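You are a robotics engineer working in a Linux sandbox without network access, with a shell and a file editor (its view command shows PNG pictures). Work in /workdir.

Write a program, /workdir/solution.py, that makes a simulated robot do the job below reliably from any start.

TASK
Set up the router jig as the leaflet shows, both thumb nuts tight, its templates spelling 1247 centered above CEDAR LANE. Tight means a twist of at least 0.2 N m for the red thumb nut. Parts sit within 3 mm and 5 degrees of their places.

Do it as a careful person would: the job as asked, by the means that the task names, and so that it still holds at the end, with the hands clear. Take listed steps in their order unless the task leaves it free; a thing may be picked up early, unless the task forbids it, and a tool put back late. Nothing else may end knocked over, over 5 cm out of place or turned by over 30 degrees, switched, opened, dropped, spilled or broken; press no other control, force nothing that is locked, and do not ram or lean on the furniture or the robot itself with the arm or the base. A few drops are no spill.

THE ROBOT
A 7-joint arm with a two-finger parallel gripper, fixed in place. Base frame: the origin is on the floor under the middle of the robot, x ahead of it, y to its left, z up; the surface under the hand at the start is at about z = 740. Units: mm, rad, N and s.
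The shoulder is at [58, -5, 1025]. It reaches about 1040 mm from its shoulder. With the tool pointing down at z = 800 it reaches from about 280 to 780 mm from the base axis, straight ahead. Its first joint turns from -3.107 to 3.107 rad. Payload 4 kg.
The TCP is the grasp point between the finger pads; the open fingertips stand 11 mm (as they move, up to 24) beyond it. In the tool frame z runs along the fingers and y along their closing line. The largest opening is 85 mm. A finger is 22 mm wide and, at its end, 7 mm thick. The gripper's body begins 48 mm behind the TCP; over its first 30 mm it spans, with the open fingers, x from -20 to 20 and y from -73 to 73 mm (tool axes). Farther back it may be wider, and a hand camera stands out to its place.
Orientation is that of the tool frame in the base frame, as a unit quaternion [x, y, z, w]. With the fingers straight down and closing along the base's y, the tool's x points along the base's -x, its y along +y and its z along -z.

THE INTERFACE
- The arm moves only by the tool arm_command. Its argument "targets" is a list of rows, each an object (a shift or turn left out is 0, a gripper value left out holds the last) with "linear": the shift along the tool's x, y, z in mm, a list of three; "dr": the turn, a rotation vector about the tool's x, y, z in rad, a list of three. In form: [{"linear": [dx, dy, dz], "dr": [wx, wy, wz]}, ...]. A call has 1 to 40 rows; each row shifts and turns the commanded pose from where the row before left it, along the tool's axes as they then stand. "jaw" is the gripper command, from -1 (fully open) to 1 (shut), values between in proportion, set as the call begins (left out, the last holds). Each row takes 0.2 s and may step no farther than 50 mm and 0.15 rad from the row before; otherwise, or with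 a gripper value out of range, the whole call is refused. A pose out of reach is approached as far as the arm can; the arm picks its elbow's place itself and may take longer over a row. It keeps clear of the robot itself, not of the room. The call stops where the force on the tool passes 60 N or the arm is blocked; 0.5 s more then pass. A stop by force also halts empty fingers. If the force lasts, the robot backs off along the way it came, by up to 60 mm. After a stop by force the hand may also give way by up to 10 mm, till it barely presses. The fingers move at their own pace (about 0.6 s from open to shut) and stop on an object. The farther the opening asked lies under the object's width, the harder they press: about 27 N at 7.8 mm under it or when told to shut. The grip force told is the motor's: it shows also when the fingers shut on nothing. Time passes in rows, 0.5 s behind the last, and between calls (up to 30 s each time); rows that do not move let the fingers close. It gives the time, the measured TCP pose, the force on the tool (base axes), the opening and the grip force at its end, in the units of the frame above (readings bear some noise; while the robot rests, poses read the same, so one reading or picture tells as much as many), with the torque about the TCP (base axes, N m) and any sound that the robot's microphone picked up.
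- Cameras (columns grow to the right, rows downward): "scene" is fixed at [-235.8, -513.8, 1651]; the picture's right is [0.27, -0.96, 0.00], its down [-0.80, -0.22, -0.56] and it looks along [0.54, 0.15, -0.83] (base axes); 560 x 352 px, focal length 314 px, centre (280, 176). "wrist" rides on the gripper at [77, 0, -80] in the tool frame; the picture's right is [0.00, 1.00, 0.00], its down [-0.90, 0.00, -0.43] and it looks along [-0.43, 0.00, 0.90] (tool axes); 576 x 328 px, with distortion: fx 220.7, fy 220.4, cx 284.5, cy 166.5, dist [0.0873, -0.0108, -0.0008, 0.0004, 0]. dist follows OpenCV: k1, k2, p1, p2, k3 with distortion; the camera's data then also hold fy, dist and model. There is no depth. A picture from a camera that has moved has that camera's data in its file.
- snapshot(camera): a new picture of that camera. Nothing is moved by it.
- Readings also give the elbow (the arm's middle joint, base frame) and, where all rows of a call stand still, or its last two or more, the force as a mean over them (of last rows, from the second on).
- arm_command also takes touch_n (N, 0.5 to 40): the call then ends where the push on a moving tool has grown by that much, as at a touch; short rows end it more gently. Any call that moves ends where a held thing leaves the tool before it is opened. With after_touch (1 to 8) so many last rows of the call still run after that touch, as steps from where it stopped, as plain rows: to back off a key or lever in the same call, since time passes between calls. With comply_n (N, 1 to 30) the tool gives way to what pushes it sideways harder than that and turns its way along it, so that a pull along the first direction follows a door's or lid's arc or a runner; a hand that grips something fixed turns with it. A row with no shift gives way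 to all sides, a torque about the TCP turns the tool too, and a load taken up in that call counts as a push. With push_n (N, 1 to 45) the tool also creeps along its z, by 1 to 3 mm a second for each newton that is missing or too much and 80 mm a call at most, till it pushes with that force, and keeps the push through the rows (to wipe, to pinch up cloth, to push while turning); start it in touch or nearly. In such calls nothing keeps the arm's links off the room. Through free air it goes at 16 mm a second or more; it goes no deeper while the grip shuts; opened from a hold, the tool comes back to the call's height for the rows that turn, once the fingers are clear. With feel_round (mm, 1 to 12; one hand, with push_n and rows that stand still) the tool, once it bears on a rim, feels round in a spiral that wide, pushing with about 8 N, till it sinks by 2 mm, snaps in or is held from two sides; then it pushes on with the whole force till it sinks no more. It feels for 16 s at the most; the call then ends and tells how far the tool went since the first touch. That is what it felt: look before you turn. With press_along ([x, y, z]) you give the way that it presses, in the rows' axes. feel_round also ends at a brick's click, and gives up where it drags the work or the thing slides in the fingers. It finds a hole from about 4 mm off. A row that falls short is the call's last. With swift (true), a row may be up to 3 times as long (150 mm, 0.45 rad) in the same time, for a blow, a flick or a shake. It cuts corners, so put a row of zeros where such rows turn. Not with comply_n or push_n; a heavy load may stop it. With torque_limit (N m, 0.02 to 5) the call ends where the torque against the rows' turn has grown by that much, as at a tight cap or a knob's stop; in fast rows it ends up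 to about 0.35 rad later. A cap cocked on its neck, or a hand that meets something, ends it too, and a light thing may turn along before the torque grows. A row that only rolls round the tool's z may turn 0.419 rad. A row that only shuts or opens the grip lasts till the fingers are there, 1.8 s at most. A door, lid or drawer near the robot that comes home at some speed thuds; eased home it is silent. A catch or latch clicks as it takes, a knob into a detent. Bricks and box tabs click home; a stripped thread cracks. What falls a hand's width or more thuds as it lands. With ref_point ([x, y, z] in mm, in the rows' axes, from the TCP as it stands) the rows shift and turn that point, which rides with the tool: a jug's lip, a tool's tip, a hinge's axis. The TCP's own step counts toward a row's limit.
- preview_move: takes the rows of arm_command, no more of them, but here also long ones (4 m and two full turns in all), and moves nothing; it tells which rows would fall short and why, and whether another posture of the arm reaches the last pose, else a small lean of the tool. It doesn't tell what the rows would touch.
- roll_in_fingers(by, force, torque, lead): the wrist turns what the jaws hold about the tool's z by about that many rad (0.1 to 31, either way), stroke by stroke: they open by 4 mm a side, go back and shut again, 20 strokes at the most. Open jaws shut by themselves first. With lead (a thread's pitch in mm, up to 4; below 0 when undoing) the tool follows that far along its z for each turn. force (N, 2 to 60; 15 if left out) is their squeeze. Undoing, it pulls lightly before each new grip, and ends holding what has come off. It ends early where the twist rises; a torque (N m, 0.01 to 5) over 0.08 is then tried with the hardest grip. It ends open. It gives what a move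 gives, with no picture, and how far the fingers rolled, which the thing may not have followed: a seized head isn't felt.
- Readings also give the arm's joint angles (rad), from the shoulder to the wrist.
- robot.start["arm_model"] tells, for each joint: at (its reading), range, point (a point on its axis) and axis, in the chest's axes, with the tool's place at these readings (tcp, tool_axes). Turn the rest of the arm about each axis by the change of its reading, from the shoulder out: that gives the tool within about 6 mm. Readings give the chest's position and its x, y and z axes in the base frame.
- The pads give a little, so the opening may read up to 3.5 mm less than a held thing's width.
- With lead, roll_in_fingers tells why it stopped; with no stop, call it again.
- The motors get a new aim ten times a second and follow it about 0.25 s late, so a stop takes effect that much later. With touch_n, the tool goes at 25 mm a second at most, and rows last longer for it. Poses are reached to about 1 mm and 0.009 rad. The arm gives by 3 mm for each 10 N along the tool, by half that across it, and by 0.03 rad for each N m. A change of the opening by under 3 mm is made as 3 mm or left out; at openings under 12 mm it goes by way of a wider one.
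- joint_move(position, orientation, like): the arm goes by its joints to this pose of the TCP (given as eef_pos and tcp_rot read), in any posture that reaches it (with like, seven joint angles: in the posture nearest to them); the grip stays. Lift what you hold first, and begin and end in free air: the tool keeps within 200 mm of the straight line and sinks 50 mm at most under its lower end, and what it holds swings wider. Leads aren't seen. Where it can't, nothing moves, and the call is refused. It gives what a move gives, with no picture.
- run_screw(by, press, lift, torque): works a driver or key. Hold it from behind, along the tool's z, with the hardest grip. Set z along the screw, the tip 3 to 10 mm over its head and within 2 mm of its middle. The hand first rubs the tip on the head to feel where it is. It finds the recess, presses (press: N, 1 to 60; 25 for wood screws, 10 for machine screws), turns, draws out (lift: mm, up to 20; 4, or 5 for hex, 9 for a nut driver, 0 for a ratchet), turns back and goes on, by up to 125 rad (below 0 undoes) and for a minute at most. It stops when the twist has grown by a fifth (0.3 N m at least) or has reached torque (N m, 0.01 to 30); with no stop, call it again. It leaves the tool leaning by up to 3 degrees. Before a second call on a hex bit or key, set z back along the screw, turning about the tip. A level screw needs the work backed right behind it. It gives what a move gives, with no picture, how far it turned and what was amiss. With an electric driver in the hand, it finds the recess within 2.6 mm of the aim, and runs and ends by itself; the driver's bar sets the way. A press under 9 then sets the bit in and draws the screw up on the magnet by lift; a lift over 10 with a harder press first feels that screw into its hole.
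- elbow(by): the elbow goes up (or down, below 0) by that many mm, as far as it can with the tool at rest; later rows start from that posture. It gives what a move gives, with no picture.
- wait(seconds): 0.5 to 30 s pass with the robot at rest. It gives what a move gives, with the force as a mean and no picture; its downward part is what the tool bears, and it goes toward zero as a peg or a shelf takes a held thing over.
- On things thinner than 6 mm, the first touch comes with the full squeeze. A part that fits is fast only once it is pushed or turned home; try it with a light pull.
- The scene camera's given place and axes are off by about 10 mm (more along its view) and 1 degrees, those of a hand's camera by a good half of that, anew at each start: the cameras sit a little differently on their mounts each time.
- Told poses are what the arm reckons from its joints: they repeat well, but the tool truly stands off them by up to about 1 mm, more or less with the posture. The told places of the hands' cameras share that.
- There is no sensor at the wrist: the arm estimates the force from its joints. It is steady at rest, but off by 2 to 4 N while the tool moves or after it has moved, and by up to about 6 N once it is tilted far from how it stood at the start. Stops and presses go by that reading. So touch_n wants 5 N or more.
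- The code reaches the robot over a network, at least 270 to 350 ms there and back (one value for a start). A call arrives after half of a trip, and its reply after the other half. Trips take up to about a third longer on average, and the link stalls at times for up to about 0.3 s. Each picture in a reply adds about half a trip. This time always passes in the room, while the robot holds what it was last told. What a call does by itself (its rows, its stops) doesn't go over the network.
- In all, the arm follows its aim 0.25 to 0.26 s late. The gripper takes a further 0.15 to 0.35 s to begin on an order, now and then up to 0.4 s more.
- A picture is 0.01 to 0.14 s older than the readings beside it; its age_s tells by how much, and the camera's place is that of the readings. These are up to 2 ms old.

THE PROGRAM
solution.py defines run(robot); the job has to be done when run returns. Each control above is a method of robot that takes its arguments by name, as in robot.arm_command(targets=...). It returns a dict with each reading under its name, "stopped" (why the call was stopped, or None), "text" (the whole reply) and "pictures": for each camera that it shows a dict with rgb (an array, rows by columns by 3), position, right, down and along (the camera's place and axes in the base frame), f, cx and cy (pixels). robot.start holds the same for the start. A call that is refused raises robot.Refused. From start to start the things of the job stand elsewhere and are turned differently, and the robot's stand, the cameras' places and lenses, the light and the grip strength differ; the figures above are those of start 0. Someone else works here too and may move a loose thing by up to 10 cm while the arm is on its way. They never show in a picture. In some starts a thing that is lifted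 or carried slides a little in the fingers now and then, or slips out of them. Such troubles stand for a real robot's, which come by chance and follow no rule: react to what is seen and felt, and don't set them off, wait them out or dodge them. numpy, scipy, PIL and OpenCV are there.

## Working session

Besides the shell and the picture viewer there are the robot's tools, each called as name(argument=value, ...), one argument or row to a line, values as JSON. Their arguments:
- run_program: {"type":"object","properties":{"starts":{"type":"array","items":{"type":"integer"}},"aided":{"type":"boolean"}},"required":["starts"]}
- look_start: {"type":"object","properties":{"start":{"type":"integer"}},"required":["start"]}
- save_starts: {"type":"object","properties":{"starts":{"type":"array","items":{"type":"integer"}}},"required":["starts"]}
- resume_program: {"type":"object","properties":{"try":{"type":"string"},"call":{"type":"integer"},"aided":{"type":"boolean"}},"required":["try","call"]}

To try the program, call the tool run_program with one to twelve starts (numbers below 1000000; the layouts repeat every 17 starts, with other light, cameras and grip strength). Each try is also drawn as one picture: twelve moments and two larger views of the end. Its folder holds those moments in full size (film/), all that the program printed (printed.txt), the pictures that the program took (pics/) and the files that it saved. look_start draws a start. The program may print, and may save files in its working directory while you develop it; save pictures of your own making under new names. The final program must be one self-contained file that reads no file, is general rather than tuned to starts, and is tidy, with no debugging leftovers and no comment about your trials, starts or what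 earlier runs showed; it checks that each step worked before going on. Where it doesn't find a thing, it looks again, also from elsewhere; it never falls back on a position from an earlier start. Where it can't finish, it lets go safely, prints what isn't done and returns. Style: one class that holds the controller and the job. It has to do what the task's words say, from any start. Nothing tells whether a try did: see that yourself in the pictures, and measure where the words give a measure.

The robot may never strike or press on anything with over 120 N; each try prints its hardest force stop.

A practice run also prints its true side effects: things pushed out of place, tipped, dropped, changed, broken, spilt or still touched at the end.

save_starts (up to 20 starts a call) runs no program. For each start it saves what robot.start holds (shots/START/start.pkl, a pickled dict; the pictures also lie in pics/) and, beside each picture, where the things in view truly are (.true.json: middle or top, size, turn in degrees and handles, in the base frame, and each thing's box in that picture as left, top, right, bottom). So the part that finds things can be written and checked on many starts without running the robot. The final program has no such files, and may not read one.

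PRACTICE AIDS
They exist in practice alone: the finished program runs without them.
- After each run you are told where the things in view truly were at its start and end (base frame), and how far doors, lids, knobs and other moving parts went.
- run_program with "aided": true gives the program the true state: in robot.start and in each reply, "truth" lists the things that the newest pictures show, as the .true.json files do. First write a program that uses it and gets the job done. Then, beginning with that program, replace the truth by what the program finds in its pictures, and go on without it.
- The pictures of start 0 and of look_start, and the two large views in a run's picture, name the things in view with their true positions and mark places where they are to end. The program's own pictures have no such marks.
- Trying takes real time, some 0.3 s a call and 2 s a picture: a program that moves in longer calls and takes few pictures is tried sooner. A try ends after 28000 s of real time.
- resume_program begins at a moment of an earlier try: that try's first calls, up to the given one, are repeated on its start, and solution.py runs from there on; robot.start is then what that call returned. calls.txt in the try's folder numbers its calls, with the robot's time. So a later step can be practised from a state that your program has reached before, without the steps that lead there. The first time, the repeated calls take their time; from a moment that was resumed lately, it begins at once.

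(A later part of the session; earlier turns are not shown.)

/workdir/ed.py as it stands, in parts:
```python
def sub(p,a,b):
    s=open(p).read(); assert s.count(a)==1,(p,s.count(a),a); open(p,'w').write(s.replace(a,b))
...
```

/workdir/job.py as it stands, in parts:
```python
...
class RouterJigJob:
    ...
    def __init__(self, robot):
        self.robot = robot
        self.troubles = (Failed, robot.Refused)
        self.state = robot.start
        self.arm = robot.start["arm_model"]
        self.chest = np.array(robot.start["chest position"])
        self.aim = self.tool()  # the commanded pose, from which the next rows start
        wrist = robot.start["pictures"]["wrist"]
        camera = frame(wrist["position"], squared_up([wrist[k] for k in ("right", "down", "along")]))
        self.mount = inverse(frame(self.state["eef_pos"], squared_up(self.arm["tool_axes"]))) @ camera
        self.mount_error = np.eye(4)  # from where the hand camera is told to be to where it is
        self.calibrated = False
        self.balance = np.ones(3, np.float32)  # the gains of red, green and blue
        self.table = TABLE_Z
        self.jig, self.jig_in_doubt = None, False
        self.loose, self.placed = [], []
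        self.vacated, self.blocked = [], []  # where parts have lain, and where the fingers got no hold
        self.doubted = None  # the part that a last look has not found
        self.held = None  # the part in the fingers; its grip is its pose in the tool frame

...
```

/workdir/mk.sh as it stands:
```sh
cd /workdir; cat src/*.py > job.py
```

```bash
cd /workdir; cat src/d_move.py
```

```text
    # -------------------------------------------------------------------------------------- moving

    def call(self, control, **arguments):
        """Use one of the robot's controls; gives why it stopped, if it did."""
        self.state = getattr(self.robot, control)(**arguments)
        return self.state["stopped"]

    def tool(self):
        return frame(self.state["eef_pos"], Rotation.from_quat(self.state["tcp_rot"]).as_matrix())

    def bearing(self, pose):
        """The direction in which a pose lies from the arm's first joint, and its distance."""
        offset = (pose[:3, 3] - self.chest - self.arm["point"][0])[:2]
        return np.arctan2(offset[1], offset[0]), norm(offset)

    def chain(self, angles):
        """The tool's pose at these joint angles, and how each joint moves it."""
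        moved, axes, points = frame(self.chest), [], []
        for axis, point, angle in zip(np.array(self.arm["axis"]), self.arm["point"], angles - self.arm["at"]):
            axes.append(moved[:3, :3] @ axis)
            points.append(carry(moved, point))
            moved = moved @ frame(point, axis * angle) @ frame(np.negative(point))
        tool = moved @ frame(self.arm["tcp"], squared_up(self.arm["tool_axes"]))
        return tool, np.c_[np.cross(axes, tool[:3, 3] - points), axes]

    def posture(self, pose):
        """The joint angles that reach a pose with the elbow up, and how far they stay from their limits."""
        bearing = self.bearing(pose)[0]
        angles = np.array([bearing, 0.6, 0, 1.5, 0, 1.0, wrap(yaw_of(pose) - bearing)])
        free, scale = [0, 1, 3, 4, 5, 6], np.array([1, 1, 1, 300, 300, 300.0])
        for _ in range(30):
            tool, slopes = self.chain(angles)
            miss, slopes = np.r_[pose[:3, 3] - tool[:3, 3], turn_of(pose @ inverse(tool))] * scale, slopes[free] * scale
            if norm(miss) < 0.5:
                angles[6] = wrap(angles[6])
                low, high = np.transpose(self.arm["range"])
                return angles, min(*(angles - low), *(high - angles), angles[3] - 0.16)
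            step = np.linalg.solve(slopes @ slopes.T + 25 * np.eye(6), slopes @ miss)
            angles[free] += step * min(1, 0.5 / np.abs(step).max())
        return angles, -1.0

    def near_leaflet(self, pose):
        x, y, z = carry(inverse(self.jig) @ pose, hand_points(WIDE_OPEN)).T
        return np.any((np.abs(x) < 260) & (y > 120 + 0.65 * (z + JIG_HEIGHT)))

    def overhang(self, pose, opening=WIDE_OPEN):
        """How far the hand reaches out past the ends of the bench."""
        return max(0.0, np.abs(carry(inverse(self.jig) @ pose, hand_points(opening))[:, 0]).max() - SPAN)

    def within_reach(self, pose):
        return not self.near_leaflet(pose) and self.posture(pose)[1] > 0.06

    def follow(self, poses, **options):
        """Move the tool through the poses, a row each; gives why it stopped, if it did."""
        for first in range(0, len(poses), 40):
            rows = []
            for pose in poses[first:first + 40]:
                step = inverse(self.aim) @ pose
                rows.append({"linear": step[:3, 3].tolist(), "dr": turn_of(step).tolist()})
                self.aim = frame(pose[:3, 3], squared_up(pose[:3, :3].T))
            stopped = self.call("arm_command", targets=rows, **options)
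            if stopped or gap(self.aim, self.tool()) > 8:
                self.aim = self.tool()
                return stopped or "the arm fell short"
        return None

    def move(self, poses, **options):
        """Follow poses through free air."""
        stopped = self.follow(poses, **options)
        if stopped:
            raise Failed(f"a move was stopped: {stopped}")

    def set_opening(self, opening):
        self.follow([self.aim], jaw=1 - 2 * opening / WIDE_OPEN)

    def clearance(self, pose, opening):
        """How far the hand and what it holds are above the height at which they pass over everything."""
        points = hand_points(round(opening))
        if self.held:
            points = np.vstack([points, corners_of(Record(kind=self.held.kind, pose=self.held.grip))])
        return carry(pose, points)[:, 2].min() - self.jig[2, 3] - CRUISE

    def inward(self, pose):
        """The way from a pose to the near edge of the bed, where the arm reaches well and nothing stands."""
        way = (carry(self.jig, (0, -100, 0)) - pose[:3, 3]) * (1, 1, 0)
        return way / max(norm(way), 100)

    def raised(self, pose, opening, clearance=0.0):
        """The pose lifted to that clearance, and drawn in as far as the arm needs to reach it."""
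        lifted = nudged(pose, (0, 0, max(0.0, clearance - self.clearance(pose, opening))))
        drawn = (nudged(lifted, shift * self.inward(pose)) for shift in range(0, 150, 6))
        return next((pose for pose in drawn if self.posture(pose)[1] > 0.03), lifted)

    def travel(self, goal, opening=None):
        """Go up, across and down to the goal; empty fingers take the given opening once they are up."""
        jaw = {"jaw": 1 - 2 * opening / WIDE_OPEN} if opening and abs(opening - self.state["width"]) > 2 else {}
        narrowest = min(self.state["width"], opening or WIDE_OPEN)
        start, end = self.raised(self.aim, narrowest), self.raised(goal, narrowest)
        turns = self.posture(end)[0] - self.state["joint angles"]
        across = between(start, end, 35)
        straight = (gap(start, end) < 300 and np.abs(turns[[0, 2, 4, 6]]).max() < 0.45
                    and not any(self.near_leaflet(pose) for pose in across[:-1]))
        first, last = (start, end) if straight else self.swing_ends(start, end, narrowest)
        up, down = route(self.aim, start, first), route(last, end, goal)
        if up and (jaw or not straight):
            self.move(up[:-1])
            up = []
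        if straight:
            self.move(up + across + [end] * bool(down) + down[:-1], **jaw)
        else:
            self.go_by_joints(last)
            if down or jaw:
                self.move(down[:-1] or [goal], **jaw)

    def swing_ends(self, start, end, opening):
        """Where a move by joints has to begin and end to pass leaflet and furniture and not to sag onto anything."""
        for back in (0, 40, 80, 130, 200):
            ends = [self.raised(nudged(pose, back * self.inward(pose)), opening) for pose in (start, end)]
            first = self.posture(ends[0])[0] if back else self.state["joint angles"]
            way = [self.chain(angles)[0] for angles in np.linspace(first, self.posture(ends[1])[0], 12)]
            if not any(self.near_leaflet(pose) or self.overhang(pose) for pose in way[1:-1]):
                break
        heights = [self.clearance(pose, opening) for pose in way]
        sag = (np.linspace(heights[0], heights[-1], 12) - heights).max()
        return [self.raised(pose, opening, sag) for pose in ends]

    def go_by_joints(self, goal):
        first, last = self.state["joint angles"], self.posture(goal)[0]
        try:
            stopped = self.call("joint_move", position=goal[:3, 3].tolist(), like=last.tolist(),
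                                orientation=Rotation.from_matrix(goal[:3, :3]).as_quat().tolist())
        except self.robot.Refused:
            way = np.linspace(first, last, int(np.abs(last - first).sum() / 0.05) + 3)[1:-1]
            stopped = self.follow([self.chain(angles)[0] for angles in way] + [goal])
        self.aim = self.tool() if stopped else goal
        if stopped:
            raise Failed(f"a move was stopped: {stopped}")

    def settle(self, goal, arm, tolerance):
        """Bring the tool to the goal so that points at that arm from it are within tolerance, as seen from above.

        The robot ends each move a little off and ignores very short ones, so it goes aside and comes anew.
        """
        turn_errors, shift_errors = [], []
        for _ in range(20):
            turn, shift = turn_of(self.tool() @ inverse(goal)), self.tool()[:3, 3] - goal[:3, 3]
            if abs(turn[2]) * arm > tolerance or norm(turn) > 0.012:
                turn_errors.append(turn_of(self.tool() @ inverse(self.aim)))
                turned = nudged(goal, turn=-np.sum(turn_errors, 0) / (len(turn_errors) + 2))
                aside = nudged(turned, turn=(0, 0, 0.025))
                self.move(between(self.aim, aside, 10) + [aside, turned])
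            elif norm(shift[:2]) > tolerance or abs(shift[2]) > 1.5:
                shift_errors.append(self.tool()[:3, 3] - self.aim[:3, 3])
                shifted = frame(goal[:3, 3] - np.sum(shift_errors, 0) / (len(shift_errors) + 2), self.aim[:3, :3])
                self.move([nudged(shifted, aside) for aside in ((4, 0, 2), (4, 0, 2), (0, 4, 2), (0, 4, 2), (0, 0, 0))])
            else:
                return

    # ------------------------------------------------------------------------------------- looking

    def snapshot(self):
        reply = self.robot.snapshot(camera="wrist")
        return self.view_of(reply["pictures"]["wrist"], self.state["width"])

    def look(self, point, height, heading, lean=0.2, back=0.0):
        """A view from that height over a point, or from as near as the arm gets.

        The camera is on the hand's side toward heading and stands back along that line; lean lifts it.
        """
        for shift, turn in product((0, 40, 80, 130, 200), (0, np.pi, np.pi / 2, -np.pi / 2)):
            turned = flat(yaw=heading + turn) @ FINGERS_DOWN @ frame(turn=(0, lean, 0))
            place = carry(flat(*point, heading + turn), (back, 0, height)) + shift * self.inward(frame(point))
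            goal = frame(place - carry(turned, (self.mount @ self.mount_error)[:3, 3]), turned[:3, :3])
            goal = nudged(goal, (0, 0, max(0.0, -self.clearance(goal, WIDE_OPEN))))
            if self.within_reach(goal) and not self.overhang(goal):
                self.travel(goal, WIDE_OPEN)
                return self.snapshot()
        raise Failed("a place to look from is out of reach")

    def look_over(self, x, y, z, height, heading, **options):
        """The same, for a point and heading in the jig's frame."""
        return self.look(carry(self.jig, (x, y, z)), height, yaw_of(self.jig) + heading, **options)

    def note(self, views, *levels):
        """Bring the list of loose parts up to date with the views."""
        def plain(point):
            return any(self.in_sight(view, point + [(8, 8, 0), (8, -8, 0), (-8, 8, 0), (-8, -8, 0)]).all()
                       and norm((point - self.eye(view)[:3, 3])[:2]) < 0.8 * (self.eye(view)[2, 3] - point[2])
                       for view in views)

        found = [part for part in self.find_parts(views, levels or (self.table + 20, self.table + 55))
                 if not any(self.alike(part, other) and part.sign == other.sign for other in self.placed)]
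        parts = found + [old for old in self.loose if not any(self.alike(old, part) for part in found)
                         and not all(plain(hole) for hole in holes_of(old))]
        self.loose = [part for k, part in enumerate(parts)
                      if self.count(parts[:k] + self.placed, [part.kind]) < STOCK.get(part.kind, np.inf)]

    def look_twice(self, part, height, turn=0.0):
        """Views from over the two halves of a rail, or from over either side of a smaller part."""
        if part.kind in RAILS:
            points, turn = carry(part.pose, [(-110, 0, 0), (110, 0, 0)]), turn + np.pi / 2
        else:
            points = carry(flat(*part.pose[:3, 3], self.bearing(part.pose)[0]), [(0, -45, 0), (0, 45, 0)])
        heading = yaw_of(self.aim) + wrap(2 * (yaw_of(part.pose) + turn - yaw_of(self.aim))) / 2
        return [self.look(point, height, heading, back=15)
                for point in sorted(points, key=lambda point: norm(point - self.aim[:3, 3]))]

    def look_around(self, part):
        """See where a part has got to."""
        self.note(self.look_twice(part, FAR))

    def find_jig(self):
        """Find the bed, first where the scene camera shows it and then all around."""
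        scene = self.set_balance(self.view_of(self.robot.snapshot(camera="scene")["pictures"]["scene"]))
        around = [flat(yaw=turn) @ flat(450, 0, TABLE_Z + JIG_HEIGHT, -np.pi / 2) for turn in (0, -.8, -1.6, .8, 1.6)]
        for guess in [self.find_bed(scene)[1]] + around:
            for _ in range(2):
                self.jig = guess
                match, guess = self.find_bed(self.set_balance(self.look_over(0, 0, 0, FAR + 40, np.pi / 2)))
                if match < 0.5:
                    break
                if gap(guess, self.jig) < 100:
                    self.jig = guess
                    return
        raise Failed("the jig is nowhere to be seen")

    def sight_bed(self, rise=0):
        """The bed's rough pose, from above it, and close views of its two ends."""
        overview = self.look_over(0, 0, rise, FAR + 40, np.pi / 2)
        rough = max((self.fit("bed", guess, [overview], (12, 8, 5, 3, 2), LEVEL)
                     for guess in (self.jig, self.find_bed(overview)[1])), key=lambda fitted: fitted.match).pose
        return rough, [self.look(carry(rough, (x, 0, rise)), NEAR, yaw_of(rough) + heading)
                       for x, heading in ((POST_X, np.pi), (-POST_X, np.pi), (-POST_X, 0), (POST_X, 0))]

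    def check_jig(self):
        """See whether the bed has slid; if so, the parts on it have gone along."""
        fitted = self.fit("bed", *self.sight_bed(), spread=LEVEL)
        slide, ends = fitted.pose @ inverse(self.jig), carry(self.jig, [(-POST_X, 0, 0), (POST_X, 0, 0)])
        if fitted.sure and norm((carry(slide, ends) - ends)[:, :2]).max() > 0.7:
            self.jig = fitted.pose
            for part in self.placed:
                part.pose = slide @ part.pose
        self.jig_in_doubt = False

    def survey(self, rise):
        """Find the jig, calibrate the hand camera over the templates, and list the loose parts.

        All views are taken rise higher than usual.
        """
        self.mount_error, self.calibrated, self.table = np.eye(4), False, TABLE_Z
        self.find_jig()
        views, wide = [], []
        for side in (-1, 1):
            out, x, z = np.pi * (side < 0), side * 365, rise - 20
            wide += [self.look_over(side * far, y, z, FAR, out) for far, y in ((190, -150), (340, -80), (470, -20))]
            views += [wide[-2], self.look_over(x, -65, z, 230, np.pi / 2 - side * 0.6, lean=0.6, back=-40),
                      self.look_over(x, -65, z, NEAR, np.pi / 2, lean=-0.1, back=50),
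                      self.look_over(side * 335, -65, z, 190, out + np.pi)]
        marks = self.calibrate(views)
        self.jig, ends = self.sight_bed(rise)
        self.refine_mount(marks + [Record(kind="bed", pose=self.jig, views=ends)], (5, 3, 2), (2, 1.5), (1.5,))
        fitted = self.fit("bed", self.jig, ends, spread=LEVEL)
        if fitted.score < 0.6:
            raise Failed("the bed is not where it seemed to be")
        self.jig = fitted.pose
        self.note(wide + views[1:4] + views[5:], self.table + 21)
```

```bash
cd /workdir; cat src/e_job.py src/z_run.py
```

```text
    # --------------------------------------------------------------------------- choosing a grip

    def room(self, points, others):
        """The least distance from the points to the table, the bed and the other parts."""
        least = points[:, 2].min() - self.table + 3
        for other in others + [Record(kind="bed", pose=self.jig)]:
            local, boxes = carry(inverse(other.pose), points), BOXES[other.kind]
            local = local[np.all((local > boxes[:, 0].min(0) - 6) & (local < boxes[:, 1].max(0) + 6), 1), None]
            if len(local):
                least = min(least, np.maximum(boxes[:, 0] - local, local - boxes[:, 1]).max(-1).min())
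        return least

    def wrist_turn(self, tool, other):
        """How far the wrist turns between two poses of the tool."""
        return abs(wrap(yaw_of(tool) - self.bearing(tool)[0]) - wrap(yaw_of(other) - self.bearing(other)[0]))

    def best_end(self, part, way, places, others):
        """Of the places, the handiest to which a grip can bring a part among the others, and its cost."""
        hold, options = inverse(uprighted(between_pads(inverse(way.hold), part.kind))), []
        for place in places:
            tool = place @ hold
            swing = norm(turn_of(place @ inverse(part.pose))) if part.kind in RAILS else 0.0
            cost = 0.25 * self.wrist_turn(part.pose @ way.hold, tool) + 3 * swing
            options.append((cost + 0.2 * abs(wrap(yaw_of(tool) - self.bearing(tool)[0])), place, tool))
        for cost, place, tool in sorted(options, key=lambda option: option[0]):
            if self.within_reach(tool) and self.within_reach(nudged(tool, (0, 0, 40))):
                if self.room(carry(tool, hand_points(way.width + 7)), others) > 0.5:
                    return cost, place
        return DETOUR, None

    def plan(self, part, target):
        """Choose a grip, and the pose to bring the part to; none if it has to be set aside and taken anew."""
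        places = [target @ flat(yaw=turn) for turn in like_turns(part.kind)]
        others = [other for other in self.loose + self.placed if other is not part and gap(other.pose, part.pose) < 350]
        tipped = part.kind == "thumb nut" and part.pose[2, 2] < 0.85
        ways = tipped_grips(part) if tipped else [grip_on(part, choice) for choice in GRIPS[part.kind]]
        best = Record(cost=np.inf)
        for way in sorted(ways + pin_grips() * (part.kind == "narrow rail"), key=lambda way: way.cost):
            if way.cost > best.cost:
                break
            tool = part.pose @ way.hold
            failures = sum(gap(tool, tried) < 30 and abs(tool[:3, 1] @ tried[:3, 1]) > 0.9 for tried in self.blocked)
            way.cost += (0.8 * (GRIP_DEPTH - way.depth) + 0.25 * self.wrist_turn(self.aim, tool)
                         + 0.2 * self.overhang(tool @ frame((0, 0, -HOVER)), way.opening) + 5 * failures)
            if way.cost > best.cost or way.depth < 3:
                continue
            way.cost += 3 * max(0.0, 2 - self.room(carry(tool, hand_points(way.opening)), others))
            if way.cost < best.cost and self.within_reach(tool) and self.within_reach(tool @ frame((0, 0, -HOVER))):
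                extra, way.target = (0.0, None) if way.aside else self.best_end(part, way, places, self.placed)
                way.cost += extra + 4 * max(0.0, 0.25 - self.posture(tool)[1])
                best = min(best, way, key=lambda option: option.cost)
        if best.cost == np.inf:
            raise Failed("the arm does not reach it")
        return best

    # ---------------------------------------------------------------------------- handling a part

    def find(self, kind, sign, near):
        """The nearest loose part of that kind; if none is known the bench is searched, and again from elsewhere."""
        views, stops = [], [(x, y + shift, -20, height, heading)
                            for shift, height, heading in ((0, FAR, np.pi / 2), (-40, 200, 0))
                            for y, way in ((-150, 1), (30, -1), (-280, 1)) for x in way * np.linspace(-480, 480, 9)]
        while stops and not any((part.kind, part.sign) == (kind, sign) for part in self.loose):
            with suppress(*self.troubles):
                views = views[-4 * (kind in RAILS) or len(views):] + [self.look_over(*stops.pop(0))]
                self.note(views)
        return min((part for part in self.loose if (part.kind, part.sign) == (kind, sign)), default=None,
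                   key=lambda part: gap(part.pose, near))

    def shows(self, part, fitted, view):
        """Whether it is the part that has been fitted."""
        if part.kind == "clamp bar":  # any long edge may pass for one of its own
            return fitted.sure and fitted.shares[HOLE] > 0.3
        return fitted.sure and (not part.sign or self.read_glyph(part.kind, fitted.pose, view)[1] == part.sign)

    def locate(self, part):
        """Measure a loose part from two sides, and its neighbours with it; if it is gone, see where it has got to."""
        for height, turn in ((NEAR, 0), (NEAR + 30, np.pi / 2)):
            views = self.look_twice(part, height, turn)
            fitted = self.measure(part.kind, part.pose, views)
            if self.shows(part, fitted, views[-1]):
                part.pose = fitted.pose
                self.note(views, part.pose[2, 3])
                self.loose = [other for other in self.loose
                              if not (self.alike(other, part) and other.sign == part.sign)] + [part]
                return
        self.loose = [other for other in self.loose if other is not part]
        self.look_around(part)
        raise Failed("it is no longer where it was")

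    def check_place(self, step):
        """See whether a part has fallen onto its pegs, which fill its holes and so hide it from a search."""
        part = Record(kind=step.kind, sign=step.sign, pose=self.jig @ step.place)
        if step.kind != "thumb nut" and not any(self.alike(other, part) for other in self.loose):
            views = self.look_twice(part, NEAR)
            fitted = self.measure(part.kind, part.pose, views)
            part.pose = fitted.pose
            if self.shows(part, fitted, views[-1]) and self.colour_share(part.kind, part.pose, views) > 0.8:
                self.loose.append(part)

    def approach(self, part, way):
        """Bring the open fingers round a part, after a last look at it."""
        self.travel(part.pose @ way.hold @ frame((0, 0, -HOVER)), way.opening)
        view = self.snapshot()
        fitted = self.fit(part.kind, part.pose, [view], (6, 4, 3, 2, 1.5), (5, 5, .03, .0003, .0003, .1))
        if self.shows(part, fitted, view):
            part.pose = fitted.pose
        elif part is not self.doubted:
            self.doubted = part
            raise Failed("it is not seen under the hand")
        grasp = part.pose @ way.hold
        self.move(between(self.aim, grasp @ frame((0, 0, -THICK - PIN_HEIGHT)), 15))
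        if self.follow(between(self.aim, nudged(self.aim, grasp[:3, 3] - self.tool()[:3, 3]), 3), touch_n=TOUCH):
            short = gap(self.tool(), grasp)
            self.follow(between(self.aim, self.aim @ frame((0, 0, -2))))
            if short > min(3.0, way.depth - 2):
                self.blocked.append(grasp)
                raise Failed("the fingers met something")

    def pick(self, part, way):
        """Grip a loose part and lift it a little."""
        self.approach(part, way)
        self.set_opening(0)
        if not -4 < self.state["width"] - way.width < 2.5:
            self.set_opening(way.opening)
            self.blocked.append(self.aim)
            raise Failed("the fingers did not close on it")
        grip = between_pads(inverse(self.tool()) @ part.pose, part.kind)
        self.held = Record(kind=part.kind, sign=part.sign, grip=grip, way=way)
        self.loose = [other for other in self.loose if other is not part]
        if way.depth >= FIRM_DEPTH:
            self.vacated.append(flat(*part.pose[:3, 3], yaw_of(part.pose)))
        self.move(between(self.aim, nudged(self.aim, (0, 0, 15)), 5))

    def in_hand(self):
        """The held part, where it is now."""
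        return Record(kind=self.held.kind, sign=self.held.sign, pose=self.tool() @ self.held.grip)

    def holding(self):
        return self.state["width"] > self.held.way.width - 4

    def check_grip(self):
        """See how the held part lies in the fingers; it can pivot and slide in them, but not upward."""
        if not self.holding():
            raise Failed("it slipped out of the fingers")
        held, view = self.held, self.snapshot()
        for sag in (2, .01):
            spread = (1, .5, sag / 3, .0003, .05, .0003) if held.kind == "thumb nut" else (3, .5, sag, .0003, .05, .005)
            fitted = self.fit(held.kind, view.tool @ held.grip, [view], (8, 5, 3, 2, 1.5), spread)
            if fitted.pose[2, 3] < (view.tool @ held.grip)[2, 3] + 0.3:
                break
        if not fitted.sure:
            raise Failed("it is not seen in the fingers")
        held.grip = between_pads(inverse(view.tool) @ fitted.pose, held.kind, 0.5)

    def release(self):
        """Open the fingers and lift them off the part."""
        self.loose.append(self.in_hand())
        width, self.held = self.held.way.width, None
        self.set_opening(width + 7)
        self.move(between(self.aim, nudged(self.aim, (0, 0, 40)), 10))

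    def lower(self, depth):
        """Go down that far, or till something is touched."""
        self.follow(between(self.aim, nudged(self.aim, (0, 0, -depth)), 2.5), touch_n=TOUCH)

    def set_aside(self):
        """Lay the held part down where a part has lain before and there is room."""
        held = self.held
        margins = skin(BOXES[held.kind][0] + ((-12, -16, 5), (12, 16, 0)), 6)
        for spot in self.vacated:
            places = [spot @ flat(yaw=turn) for turn in (like_turns(held.kind) if held.kind in RAILS else ANY_TURN)]
            places = [place for place in places if self.room(carry(place, margins), self.loose + self.placed) > 0]
            way = Record(hold=inverse(held.grip), width=held.way.width)
            place = self.best_end(self.in_hand(), way, places, self.loose + self.placed)[1]
            if place is not None:
                self.travel(place @ flat(z=20) @ inverse(uprighted(held.grip)))
                self.lower(place[2, 3] + 20 - THICK - self.table)
                return self.release()
        raise Failed("there is no room to put it down")

    def draw_in(self):
        """Shift a part on which the fingers have little hold to a freer place close by, nearer the robot."""
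        part, others = self.in_hand(), self.loose + self.placed
        top = carry(part.pose, skin(BOXES[part.kind][0] * (1, 1, 0), 6)) - (0, 0, 15)

        def merit(shift):
            room = min(self.room(top + share * shift, others) for share in (0.5, 1))
            reached = self.within_reach(nudged(self.aim, shift))
            return min(room, 6) + 0.1 * shift @ self.inward(part.pose) + 50 * reached

        self.move(between(self.aim, nudged(self.aim, max(ring((0, 0), 40, 12)[0], key=merit)), 5))
        self.lower(self.in_hand().pose[2, 3] - THICK - self.table)
        self.release()

    def recover(self):
        """Put down what is still in the fingers, or see where it fell."""
        if self.holding():
            return self.set_aside() if self.held.way.depth >= FIRM_DEPTH else self.draw_in()
        part, self.held = self.in_hand(), None
        self.look_around(part)

    # ---------------------------------------------------------------------------- fitting the parts

    def line_up(self, target, entry):
        """Hold the part just over the pegs that it is to go on, whose tops are entry above its underside."""
        over = target @ flat(z=entry + 5)
        self.travel(over @ inverse(self.held.grip))
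        self.check_grip()
        self.settle(over @ inverse(self.held.grip), np.abs(SHAPES[self.held.kind].holes).max(), 0.35)

    def feel_round(self, width):
        """Press down lightly and feel about for a way in."""
        self.call("arm_command", targets=[{}] * 10, push_n=10, feel_round=width,
                  press_along=(-self.tool()[2, :3]).tolist())
        self.aim, self.jig_in_doubt = self.tool(), True

    def insert(self, target, entry, slack):
        """Lower the held part onto its pegs, feeling for them where it catches."""
        def left():
            return self.in_hand().pose[2, 3] - target[2, 3]

        self.line_up(target, entry)
        sunk, widths = np.inf, [2, 2, 3, 4]
        while widths:
            before = left()
            self.lower(before + 0.5) if sunk > 2 else self.feel_round(widths.pop(0))
            if left() > slack or not self.holding():
                self.check_grip()
            if left() < slack:
                return self.release()
            sunk = before - left()
        raise Failed("it does not go onto its pegs")

    def sits(self, part, step, slack):
        """Whether a part is seen to lie the right way round with its holes on their pegs, and not too high."""
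        holes = np.array([(*hole, 0) for hole in SHAPES[part.kind].holes])
        on_seat = inverse(self.jig @ step.place) @ part.pose
        offsets = [carry(on_seat @ flat(yaw=turn), holes) - holes for turn in like_turns(part.kind)]
        return part.pose[2, 2] > 0.9 and any(norm(offset[:, :2]).max() < step.play and -5 < offset[:, 2].min()
                                             and offset[:, 2].max() < slack + 1 for offset in offsets)

    def bring(self, step, slack):
        """Get a part onto its pegs, and look to see that it is; what goes wrong on the way is done over."""
        trouble = None
        for _ in range(20):
            try:
                if self.held:
                    self.recover()
                if self.jig_in_doubt:
                    self.check_jig()
                if trouble:
                    self.check_place(step)
                part = self.find(step.kind, step.sign, self.jig @ step.place)
                if part is None:
                    trouble = "it is nowhere to be seen"
                    break
                self.locate(part)
                if self.sits(part, step, slack):
                    return part
                self.pick(part, self.plan(part, self.jig @ step.place))
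                if self.held.way.target is not None:
                    self.insert(self.held.way.target, step.entry, slack)
            except self.troubles as reason:
                trouble = reason
        raise Failed(trouble or "it does not sit on its pegs")

    def turn_nut(self, nut):
        """Run a nut down its stud and give it a last twist with the hardest grip; gives whether it resisted."""
        width = 2 * NUT_RADIUS
        height = self.jig[2, 3] + RAIL_TOP + THICK + 4 + fingertip(width)
        grasp = flat(*nut.pose[:2, 3], height, self.bearing(nut.pose)[0]) @ FINGERS_DOWN
        self.travel(grasp, width + 12)
        self.jig_in_doubt = True
        for _ in range(4):
            self.settle(grasp, NUT_RADIUS, 0.5)
            stopped = self.call("roll_in_fingers", by=15, lead=THREAD_PITCH, torque=TIGHT)
            self.aim = self.tool()
            grasp = frame(grasp[:3, 3], self.aim[:3, :3])
            if stopped:
                break
        self.set_opening(0)
        resisted = self.follow([self.aim @ flat(yaw=turn) for turn in np.arange(1, 13) * 0.04], torque_limit=0.25)
        self.set_opening(width + 12)
        self.move(between(self.aim, nudged(self.aim, (0, 0, 40)), 10))
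        return any("torque" in reason or "N m" in reason for reason in (stopped, resisted) if reason)

    def screw_on(self, step):
        """Set a nut on its stud and turn it till it is tight and seen to be down on its bar."""
        tight = False
        for _ in range(5):
            nut = self.bring(step, THREAD_LENGTH + SLACK)
            if tight and self.sits(nut, step, SLACK):
                return nut
            with suppress(*self.troubles):
                tight = self.turn_nut(nut)
        raise Failed("it does not get tight")

    def install(self, step):
        step.part = self.screw_on(step) if step.kind == "thumb nut" else self.bring(step, SLACK)
        self.loose = [other for other in self.loose if other is not step.part]
        self.placed.append(step.part)
        self.blocked = []

    # -------------------------------------------------------------------------------------- the job

    @staticmethod
    def steps():
        """The parts in the leaflet's order: each one's place, and how far its pegs stand above its underside."""
        def step(kind, x, y, z, peg_top, yaw=0.0, sign=None):
            return Record(kind=kind, sign=sign, place=flat(x, y, z, yaw), part=None,
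                          entry=peg_top - z + SHAPES[kind].thick, play=6 if kind == "thumb nut" else 2)

        return ([step("wide rail", 0, 0, RAIL_TOP, STUD_TOP)]
                + [step("narrow rail", 0, y, RAIL_TOP, DOWEL_TOP) for y in (POST_Y, -POST_Y)]
                + [step("clamp bar", x, 0, RAIL_TOP + THICK, STUD_TOP, np.pi / 2) for x in (-POST_X, POST_X)]
                + [step("thumb nut", x, 0, RAIL_TOP + THICK + NUT_HEIGHT, STUD_TOP) for x in (-POST_X, POST_X)]
                + [step("digit" if sign.isdigit() else "letter", x, row * (POST_Y + PIN_Y) / 2, RAIL_TOP + THICK,
                        RAIL_TOP + THICK, sign=sign)
                   for word, row, first in WORDS for sign, x in zip(word, COLUMNS[first:])])

    def check_all(self, steps):
        """Look over the templates once more; one that does not sit is done again."""
        views = [self.look_over(x, 0, RAIL_TOP, NEAR + 30, np.pi / 2) for x in (-140, -50, 50, 140)]
        for step in steps:
            if step.sign:
                nearest = sorted(views, key=lambda view: gap(self.eye(view), step.part.pose))[:2]
                fitted = self.measure(step.kind, step.part.pose, nearest)
                if not (fitted.sure and self.sits(Record(kind=step.kind, pose=fitted.pose), step, SLACK)):
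                    self.placed = [other for other in self.placed if other is not step.part]
                    self.loose.append(step.part)
                    step.part = None
                    self.install(step)

    def stand_clear(self):
        """Put down whatever is held, and lift the hand away."""
        if self.held and self.holding():
            with suppress(*self.troubles):
                self.set_aside()
        if self.held and self.holding():
            with suppress(*self.troubles):
                self.lower(self.aim[2, 3] - self.table)
                self.release()
        self.follow(between(self.aim, nudged(self.aim, (0, 0, max(0.0, self.table + 220 - self.aim[2, 3])))))

    def get_bearings(self):
        """Survey the bench, if need be again from other heights."""
        for rise in (0, 30):
            with suppress(*self.troubles):
                return self.survey(rise)
        return self.survey(-15)

    def work(self):
        steps = []
        try:
            self.get_bearings()
            steps = self.steps()
            for step in steps:
                self.install(step)
            self.check_all(steps)
        except self.troubles as trouble:
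            left = ", ".join(f"{step.kind} {step.sign or ''}".strip() for step in steps if step.part is None)
            print(f"Stopped, as {trouble}. Not done: {left or ('the last check' if steps else 'the whole job')}.")
        else:
            print("The jig is set up: 1247 above CEDAR LANE, both nuts tight.")
        self.stand_clear()


def run(robot):
    RouterJigJob(robot).work()
```

```bash
cd /workdir; cat harness.py stress.py cases.py ed.py sm.sh lv.sh lg.sh t39.py sv.py; cat solution.py
```

```text
"""dev only: logging / recording / checkpoints round the job"""
import pickle,time,os,traceback,copy,gzip
import numpy as np
import job
from job import *
np.set_printoptions(precision=2,suppress=True,linewidth=200)
def tilt_of(pose): return np.arccos(np.clip(pose[2, 2], -1, 1))
def ps(p): return '(%.2f %.2f %.2f y%.2f t%.2f)'%(*p[:3,3],np.degrees(yaw_of(p)),np.degrees(tilt_of(p)))
class Rec:
    def __init__(s,robot,log,record=True):
        s.robot=robot; s.start=robot.start; s.Refused=robot.Refused; s.n=0; s.log=log; s.f=open('rec.pkl','wb') if record else None
        if s.f: pickle.dump(('start',{},robot.start),s.f)
    def __getattr__(s,name):
        def f(**k):
            r=getattr(s.robot,name)(**k); s.n+=1
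            if s.f: pickle.dump((name,k,r),s.f); s.f.flush()
            o={a:b for a,b in k.items() if a not in('targets','like','orientation','position')}
            if name=='snapshot': s.log('  #%d snap'%s.n)
            else:
                s.log('  #%d %.0fs %s%s %s -> %s F%s T%s w%.1f q3 %.2f q7 %.2f %s'%(s.n,r['time_s'],name,'[%d]'%len(k['targets']) if 'targets' in k else '',{a:(round(b,2) if isinstance(b,float) else b) for a,b in o.items()} or '',r['eef_pos'],r['contact_force'],r['torque'],r['width'],r['joint angles'][2],r['joint angles'][6],
                  ''))
                if name not in('arm_command','joint_move') or r['stopped'] or 'push_n' in k or 'sound' in r['text']: s.log('     TEXT',' | '.join(l for l in r['text'].split('\n') if l.split(':')[0] not in KNOWN).replace('; the commanded pose now lies on the row\'s line, as far along as the tool got','').replace('the force on the tool changed by as much as was asked','TOUCH'))
            return r
        return f
KNOWN={"joints allow a turn about the tool's z of",'text','time_s','eef_pos','tcp_rot','contact_force','torque','width','finger_force','joint angles','elbow','chest position','chest axes','pictures','truth'}
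class Replay:
    class Refused(Exception): pass
    class End(BaseException): pass
    def __init__(s,run):
        s.f=open(run+'/rec.pkl','rb'); s.start=pickle.load(s.f)[2]
    def __getattr__(s,name):
        def f(**k):
            try: n,kk,r=pickle.load(s.f)
            except EOFError: raise Replay.End('eof')
            if n!=name: raise Replay.End('diverged %s %s'%(n,name))
            return r
        return f
def records(run):
    f=open(run+'/rec.pkl','rb'); out=[]
    while True:
        try: out.append(pickle.load(f))
        except EOFError: return out
def short(x):
    if isinstance(x,np.ndarray) and x.shape==(4,4): return ps(x)
    if isinstance(x,Record):
        d=vars(x)
        if 'image' in d: return 'view'
        return '<'+' '.join('%s'%short(d[k]) if k in('kind','sign','pose') else '%s=%s'%(k,short(d[k])) for k in ('kind','sign','pose','score','shares','swell','hold','opening','depth','cost','target') if d.get(k) is not None)+'>'
    if isinstance(x,(list,tuple)): return '['+', '.join(short(y) for y in x)+']'
    if isinstance(x,(float,np.floating)): return '%.2f'%x
    return str(x)
class Dev(RouterJigJob):
    depth=0; quiet=0
    def __init__(s,robot,record=True,out='log.txt'):
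        s.out=open(out,'w'); s.t0=time.time(); super().__init__(Rec(robot,s.log,record))
    def log(s,*a): print(' '*s.depth+' '.join(map(str,a)),file=s.out,flush=True)
    def checkpoint(s,tag):
        if getattr(s,'nock',0): return
        d={k:v for k,v in vars(s).items() if k not in('robot','out','t0','state','marks','depth','lastm','troubles')}
        pickle.dump(d,open('ck_%d.pkl'%s.robot.n,'wb')); s.log('CHECKPOINT',s.robot.n,tag,'real %.0fs'%(time.time()-s.t0),'cpu %.0fs'%time.process_time())
    @classmethod
    def resume(cls,robot,run,n):
        s=cls.__new__(cls); s.out=open('log.txt','w'); s.t0=time.time(); vars(s).update(pickle.load(open('/workdir/runs/%s/ck_%d.pkl'%(run,n),'rb')))
        s.robot=Rec(robot,s.log); s.troubles=(Failed,robot.Refused); s.robot.n=n; s.state=robot.start; return s
def trace(name,args=True,quiet=False,ck=False,extra=None):
    if not hasattr(RouterJigJob,name): return
    def f(s,*a,**k):
        if ck: s.checkpoint(name+' '+short(a[:2]))
        show=not s.quiet
        if show and name!='fit': s.log('>',name,short(a) if args else '')
        s.depth+=1; s.quiet+=quiet
        try: r=getattr(RouterJigJob,name)(s,*a,**k)
        except Failed as e:
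            s.log('FAILED in',name,':',e); raise
        finally: s.depth-=1; s.quiet-=quiet
        if name=='measure': s.lastm=r
        if show and (r is not None or extra): s.log('<',name,a[0] if name=='fit' else '',short(r) if r is not None else '',extra(s) if extra else '')
        return r
    setattr(Dev,name,f)
mnt=lambda s:'mount %s %s table %.2f'%(s.mount_error[:3,3],np.degrees(turn_of(s.mount_error)),s.table)
for n in ('survey','install','check_all','insert','turn_nut','recover'): trace(n,ck=True)
for n in ('find_jig','approach','find','look_around','plan','pick','release','lower','feel_round','fit','find_bed','set_aside','line_up','draw_in','stand_clear'): trace(n)
trace('check_grip',extra=lambda s:'grip '+rpy(FINGERS_DOWN@s.held.grip)+' in jig '+rpy(inverse(s.jig)@s.tool()@s.held.grip))
trace('measure',args=False,quiet=True)
trace('locate',extra=lambda s:' '.join(rpy(inverse(s.jig)@s.lastm.pose).split()))
trace('settle',extra=lambda s:ps(s.tool()))
trace('note',args=False,quiet=True,extra=lambda s:' '.join('%s(%.0f,%.0f,%.0f,t%.0f)'%(p.sign or p.kind[:2],*(inverse(s.jig)@p.pose)[:3,3],np.degrees(tilt_of(p.pose))) for p in s.loose)); trace('calibrate',args=False,quiet=True,extra=mnt); trace('refine_mount',args=False,quiet=True,extra=mnt)
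def offline(run,n):
    """job object at checkpoint n with all views of the run (by call number)"""
    R=records('/workdir/runs/'+run); j=RouterJigJob.__new__(RouterJigJob); vars(j).update(pickle.load(open('/workdir/runs/%s/ck_%d.pkl'%(run,n),'rb')))
    j.__dict__.setdefault('balance',np.ones(3,np.float32))
    first=int(open('/workdir/runs/%s/log.txt'%run).read().split('#')[1].split()[0])-1
    V={}; st=R[0][2]
    for i,(name,k,r) in enumerate(R):
        if name=='snapshot':
            if 'wrist' in r['pictures']: V[i+first]=j.view_of(r['pictures']['wrist'],st['width'])
        else: st=r
    j.state=st
    return j,V
def rpy(p):
    a=Rotation.from_matrix(p[:3,:3]).as_euler('ZYX',degrees=True); return '(%.2f %.2f %.2f yaw %.2f pitch %.2f roll %.2f)'%(*p[:3,3],*a)

def replay(run):
    """rerun the code on the recorded replies, writing checkpoints into the run's folder"""
    os.chdir('/workdir/runs/'+run); j=Dev(Replay('.'),record=False,out='/tmp/replay.txt')
    try: j.work()
    except (Replay.End,Exception) as e: print('ended',repr(e))
    os.chdir('/workdir')
trace('check_jig',extra=lambda s:'jig '+rpy(s.jig))
"""dev only: lets parts fall on the way, to practise the recovery"""
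from harness import *
class Stress(Dev):
    chance=0.75; other=0; skip=('thumb nut',)
    def install(s,step):
        s.rng=getattr(s,'rng',None) or np.random.default_rng(int(abs(s.jig[0,3]*1000+s.jig[1,3]*77))%100000)
        if step.kind in s.skip: return
        s.todrop=s.rng.random()<(s.chance if step.sign else s.other)
        try: super().install(step)
        except s.troubles as e:
            s.log('STEPFAIL',step.kind,step.sign,e); print('STEPFAIL',step.kind,step.sign,e)
            if not step.sign: raise
            if s.held: s.stand_clear(); s.held=None
            s.blocked=[]; step.sign=None
    def line_up(s,target,entry):
        if s.todrop:
            s.todrop=False; w=s.held.way.width
            goal=target@flat(z=entry+5)@inverse(s.held.grip); r=s.rng.random()
            a,b=s.raised(s.aim,w),s.raised(goal,w)
            if r<0.2: mid=nudged(b,(0,0,-s.rng.random()*max(0,b[2,3]-goal[2,3]))); v=np.array((0,0,0.))
            else:
                u=s.rng.uniform(0,1) if r<0.75 else s.rng.uniform(0.75,1)
                q=s.posture(a)[0]*(1-u)+s.posture(b)[0]*u; mid=s.raised(s.chain(q)[0],w)
                v=(s.chain(q+0.01*(s.posture(b)[0]-s.posture(a)[0]))[0]-s.chain(q)[0])[:3,3]*(1,1,0); v=v/max(norm(v),1e-6)*s.rng.uniform(0,30)
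                if not(s.within_reach(nudged(mid,-2*v)) and s.within_reach(nudged(mid,2*v))): v*=0
            s.travel(nudged(mid,-2*v)); s.checkpoint('drop')
            s.follow([nudged(mid,k*v) for k in (-1,0,1,2)],jaw=1-2*(w+4)/85); s.set_opening(0)
            s.log('DROP',s.held.kind,s.held.sign,rpy(inverse(s.jig)@mid@s.held.grip),'v %.0f'%(5*norm(v)))
            raise Failed('dropped on purpose')
        super().line_up(target,entry)
"""small files with the job's state and the pictures after a drop"""
import sys,glob,re
from harness import *
def stream(run):
    f=open('runs/'+run+'/rec.pkl','rb')
    while True:
        try: yield pickle.load(f)
        except EOFError: return
def make(run,n,upto=125):
    run=glob.glob('runs/%s_start%s'%tuple(run.split('_')))[0][5:]
    first=int(open('runs/%s/log.txt'%run).read().split('#')[1].split()[0])-1
    ck=max(k for k in (int(re.findall(r'ck_(\d+)',f)[0]) for f in glob.glob('runs/%s/ck_*'%run)) if k<=n)
    P={}
    for i,(name,k,r) in enumerate(stream(run)):
        if name=='snapshot':
            if n<=i+first<=n+upto and 'wrist' in r['pictures']:
                p=dict(r['pictures']['wrist']); p['rgb']=np.asarray(p['rgb'],np.uint8); P[i+first]=(p,st['width'])
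        else:
            st=r
            if i+first<=n: st0={k:v for k,v in r.items() if k!='pictures'}
    pickle.dump((pickle.load(open('runs/%s/ck_%d.pkl'%(run,ck),'rb')),st0,P),open('cases/%s_%d.pkl'%(run[9:],n),'wb'))
def load(name,upto=1000):
    d,st,P=pickle.load(open('cases/%s.pkl'%name,'rb')); j=RouterJigJob.__new__(RouterJigJob); vars(j).update(d); j.state=st
    return j,{k:j.view_of(*p) for k,p in list(P.items())[:upto]}
def crop(j,v,p,s=150,z=2,tag=''):
    px=j.project(v,carry(j.jig,p)); im=(255*(np.clip(v.image[:,:,::-1],0,255)/255)**0.75).astype(np.uint8)
    im=cv2.resize(cv2.getRectSubPix(im,(s,s),tuple(map(float,px))),None,fx=z,fy=z,interpolation=cv2.INTER_CUBIC)
    cv2.putText(im,tag,(5,22),0,0.7,(0,255,255),2); return im
if __name__=='__main__':
    for a in sys.argv[1:]: r,n=a.split(':'); make(r,int(n))
def sub(p,a,b):
    s=open(p).read(); assert s.count(a)==1,(p,s.count(a),a); open(p,'w').write(s.replace(a,b))
def fun(p,name,new):
    """replace a whole method/function"""
    import re
    s=open(p).read(); m=re.search(r'^( *)(?:@staticmethod\n *)?def %s\(.*?(?=^\1(?:def |@|# -)|^def |^[A-Z]|\Z)'%name,s,re.S|re.M); assert m,name
    tail=re.search(r'\n*$',m.group(0)).group(0) or '\n'
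    open(p,'w').write(s[:m.start()]+(new.strip('\n')+tail if new else '')+s[m.end():])
V='src/c_vision.py'; M='src/d_move.py'; J='src/e_job.py'; H='src/a_head.py'; I='src/b_init.py'
#!/bin/sh
# sm.sh NNN : one-line summary + failures of each run in the batch
cd /workdir/runs
for d in $1_start*; do n=${d#*start}
echo "== $d L$((n%17)) $(grep CHECKPOINT $d/log.txt | tail -1 | cut -d' ' -f2,5,7) sim $(tail -1 $d/calls.txt | cut -d' ' -f2) feel $(grep -c '> feel_round' $d/log.txt) aside $(grep -c '> set_aside' $d/log.txt) around $(grep -c '> look_around' $d/log.txt): $(tail -1 $d/printed.txt | cut -c1-150)"
awk '/CHECKPOINT.*install/{cur=$4" "$5; ck=$2} /^ *#[0-9]/{c=$1} /FAILED/{sub(/^ */,""); sub(/FAILED in [a-z_]* : /,""); k=c; if(k!=last) print "    ck" ck, cur, c, $0; last=k}' $d/log.txt | head -${2:-8}
done
#!/bin/sh
# lv.sh RUN FROM TO [width]: log between two call numbers, terse
awk -v a=$2 -v b=$3 '/^ *#[0-9]+ /{c=substr($1,2)+0} c>=a && c<=b' /workdir/runs/$1/log.txt | sed -E "s/^ *//; s/shares=/s/; s/ target=.*//; s/ q3 .*//; s/ T\[[^]]*\]//; s/arm_command/ac/; s/; the commanded pose is now the measured one//; s/'//g" | grep -v -E "^(< note|> note|> measure|< measure|> locate|#[0-9]+ snap|> settle|< settle|> find|> plan|> pick|> approach|> line_up|> check_grip|> insert|> install|CHECKPOINT|> lower|> release|> turn_nut|FAILED in (update|locate|approach|line_up|check_grip))" | cut -c1-${4:-150}
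#!/bin/sh
# lg.sh RUN [regex]: terse log
grep -E "${2:-CHECKPOINT.*(set_on|install|screw|end)|FAILED|TEXT|< check_grip|< measure|NUT|Error|< plan|> feel}" /workdir/runs/$1/log.txt | sed 's/^ *//; s/shares=/s/; s/ swell=\[[^]]*\]//; s/ target=.*//' | cut -c1-${3:-170}
import re,glob,sys
tot=0
for f in sorted(glob.glob('runs/%s_*/log.txt'%sys.argv[1])):
    L=[l.strip() for l in open(f)]; out=[];n=0;cur=None
    for s in L:
        m=re.match(r'#(\d+)',s)
        if m: n=int(m[1])
        if s.startswith('DROP'):
            m=re.search(r'DROP (.*) \((\S+) (\S+) (\S+) .*v (\d+)',s); cur=dict(n=n,txt='%s at %.0f,%.0f v%s'%(m[1],float(m[2]),float(m[3]),m[5]),picks=0,search=0,fail='',loc=None);tot+=1
        if cur:
            if s.startswith('> pick'): cur['picks']+=1
            if s.startswith('STEPFAIL'): cur['fail']='FAIL'
            if s.startswith('< find') and not cur['loc']: cur['loc']=re.sub(r'.* (\S+) y\S+ (t\d+).*',r'z\1 \2',s)
            if s.startswith('CHECKPOINT') and ('install' in s or 'check_all' in s):
                if cur['fail'] or n-cur['n']>48: out.append('   #%d %s: %s picks %d calls %d %s'%(cur['n'],cur['txt'],cur['loc'],cur['picks'],n-cur['n'],cur['fail']))
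                cur=None
    print(f[5:-8]); print('\n'.join(out))
print(tot,'drops')
"""sv.py run:call ... : the first wrist pictures at or after these calls"""
import sys
from show import *
from harness import records
import glob
ims=[];C={}
for a in sys.argv[2:]:
    run,n=a.split(':'); run=glob.glob('runs/%s_start%s'%tuple(run.split('_')))[0]; n=int(n)
    if run not in C: C[run]=(records(run),int(open(run+'/log.txt').read().split('#')[1].split()[0])-1)
    R,first=C[run]
    while R[n-first][0]!='snapshot': n+=1
    im=np.ascontiguousarray(np.array(R[n-first][2]['pictures']['wrist']['rgb'])[:,:,::-1]); im=(255*(im/255)**0.75).astype(np.uint8)
    cv2.putText(im,'%s %d'%(run[14:],n),(5,22),0,0.7,(0,255,255),2); ims.append(im)
sheet(ims,int(sys.argv[1]),'v/a.png')
import sys; sys.path.insert(0,'/workdir')
from stress import *
def run(robot):
    j=Stress(robot)
    try: j.work()
    except Exception: traceback.print_exc(file=j.out); traceback.print_exc(limit=-2)
    j.checkpoint('end')
```

```bash
cd /workdir; python3 - <<'E'
from ed import *
sub(I,"self.troubles = (Failed, robot.Refused)","self.troubles = (Failed, robot.Refused, np.linalg.LinAlgError)")
E
sh mk.sh; cp job.py solution.py; cp job.py job_v1.py; python3 -c "import solution"; df -h /workdir | tail -1; nproc; free -g
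```

```text
/dev/vda        252G  9.6G   72G  12% /
2
               total        used        free      shared  buff/cache   available
Mem:               3           0           3           0           0           3
Swap:              0           0           0
```

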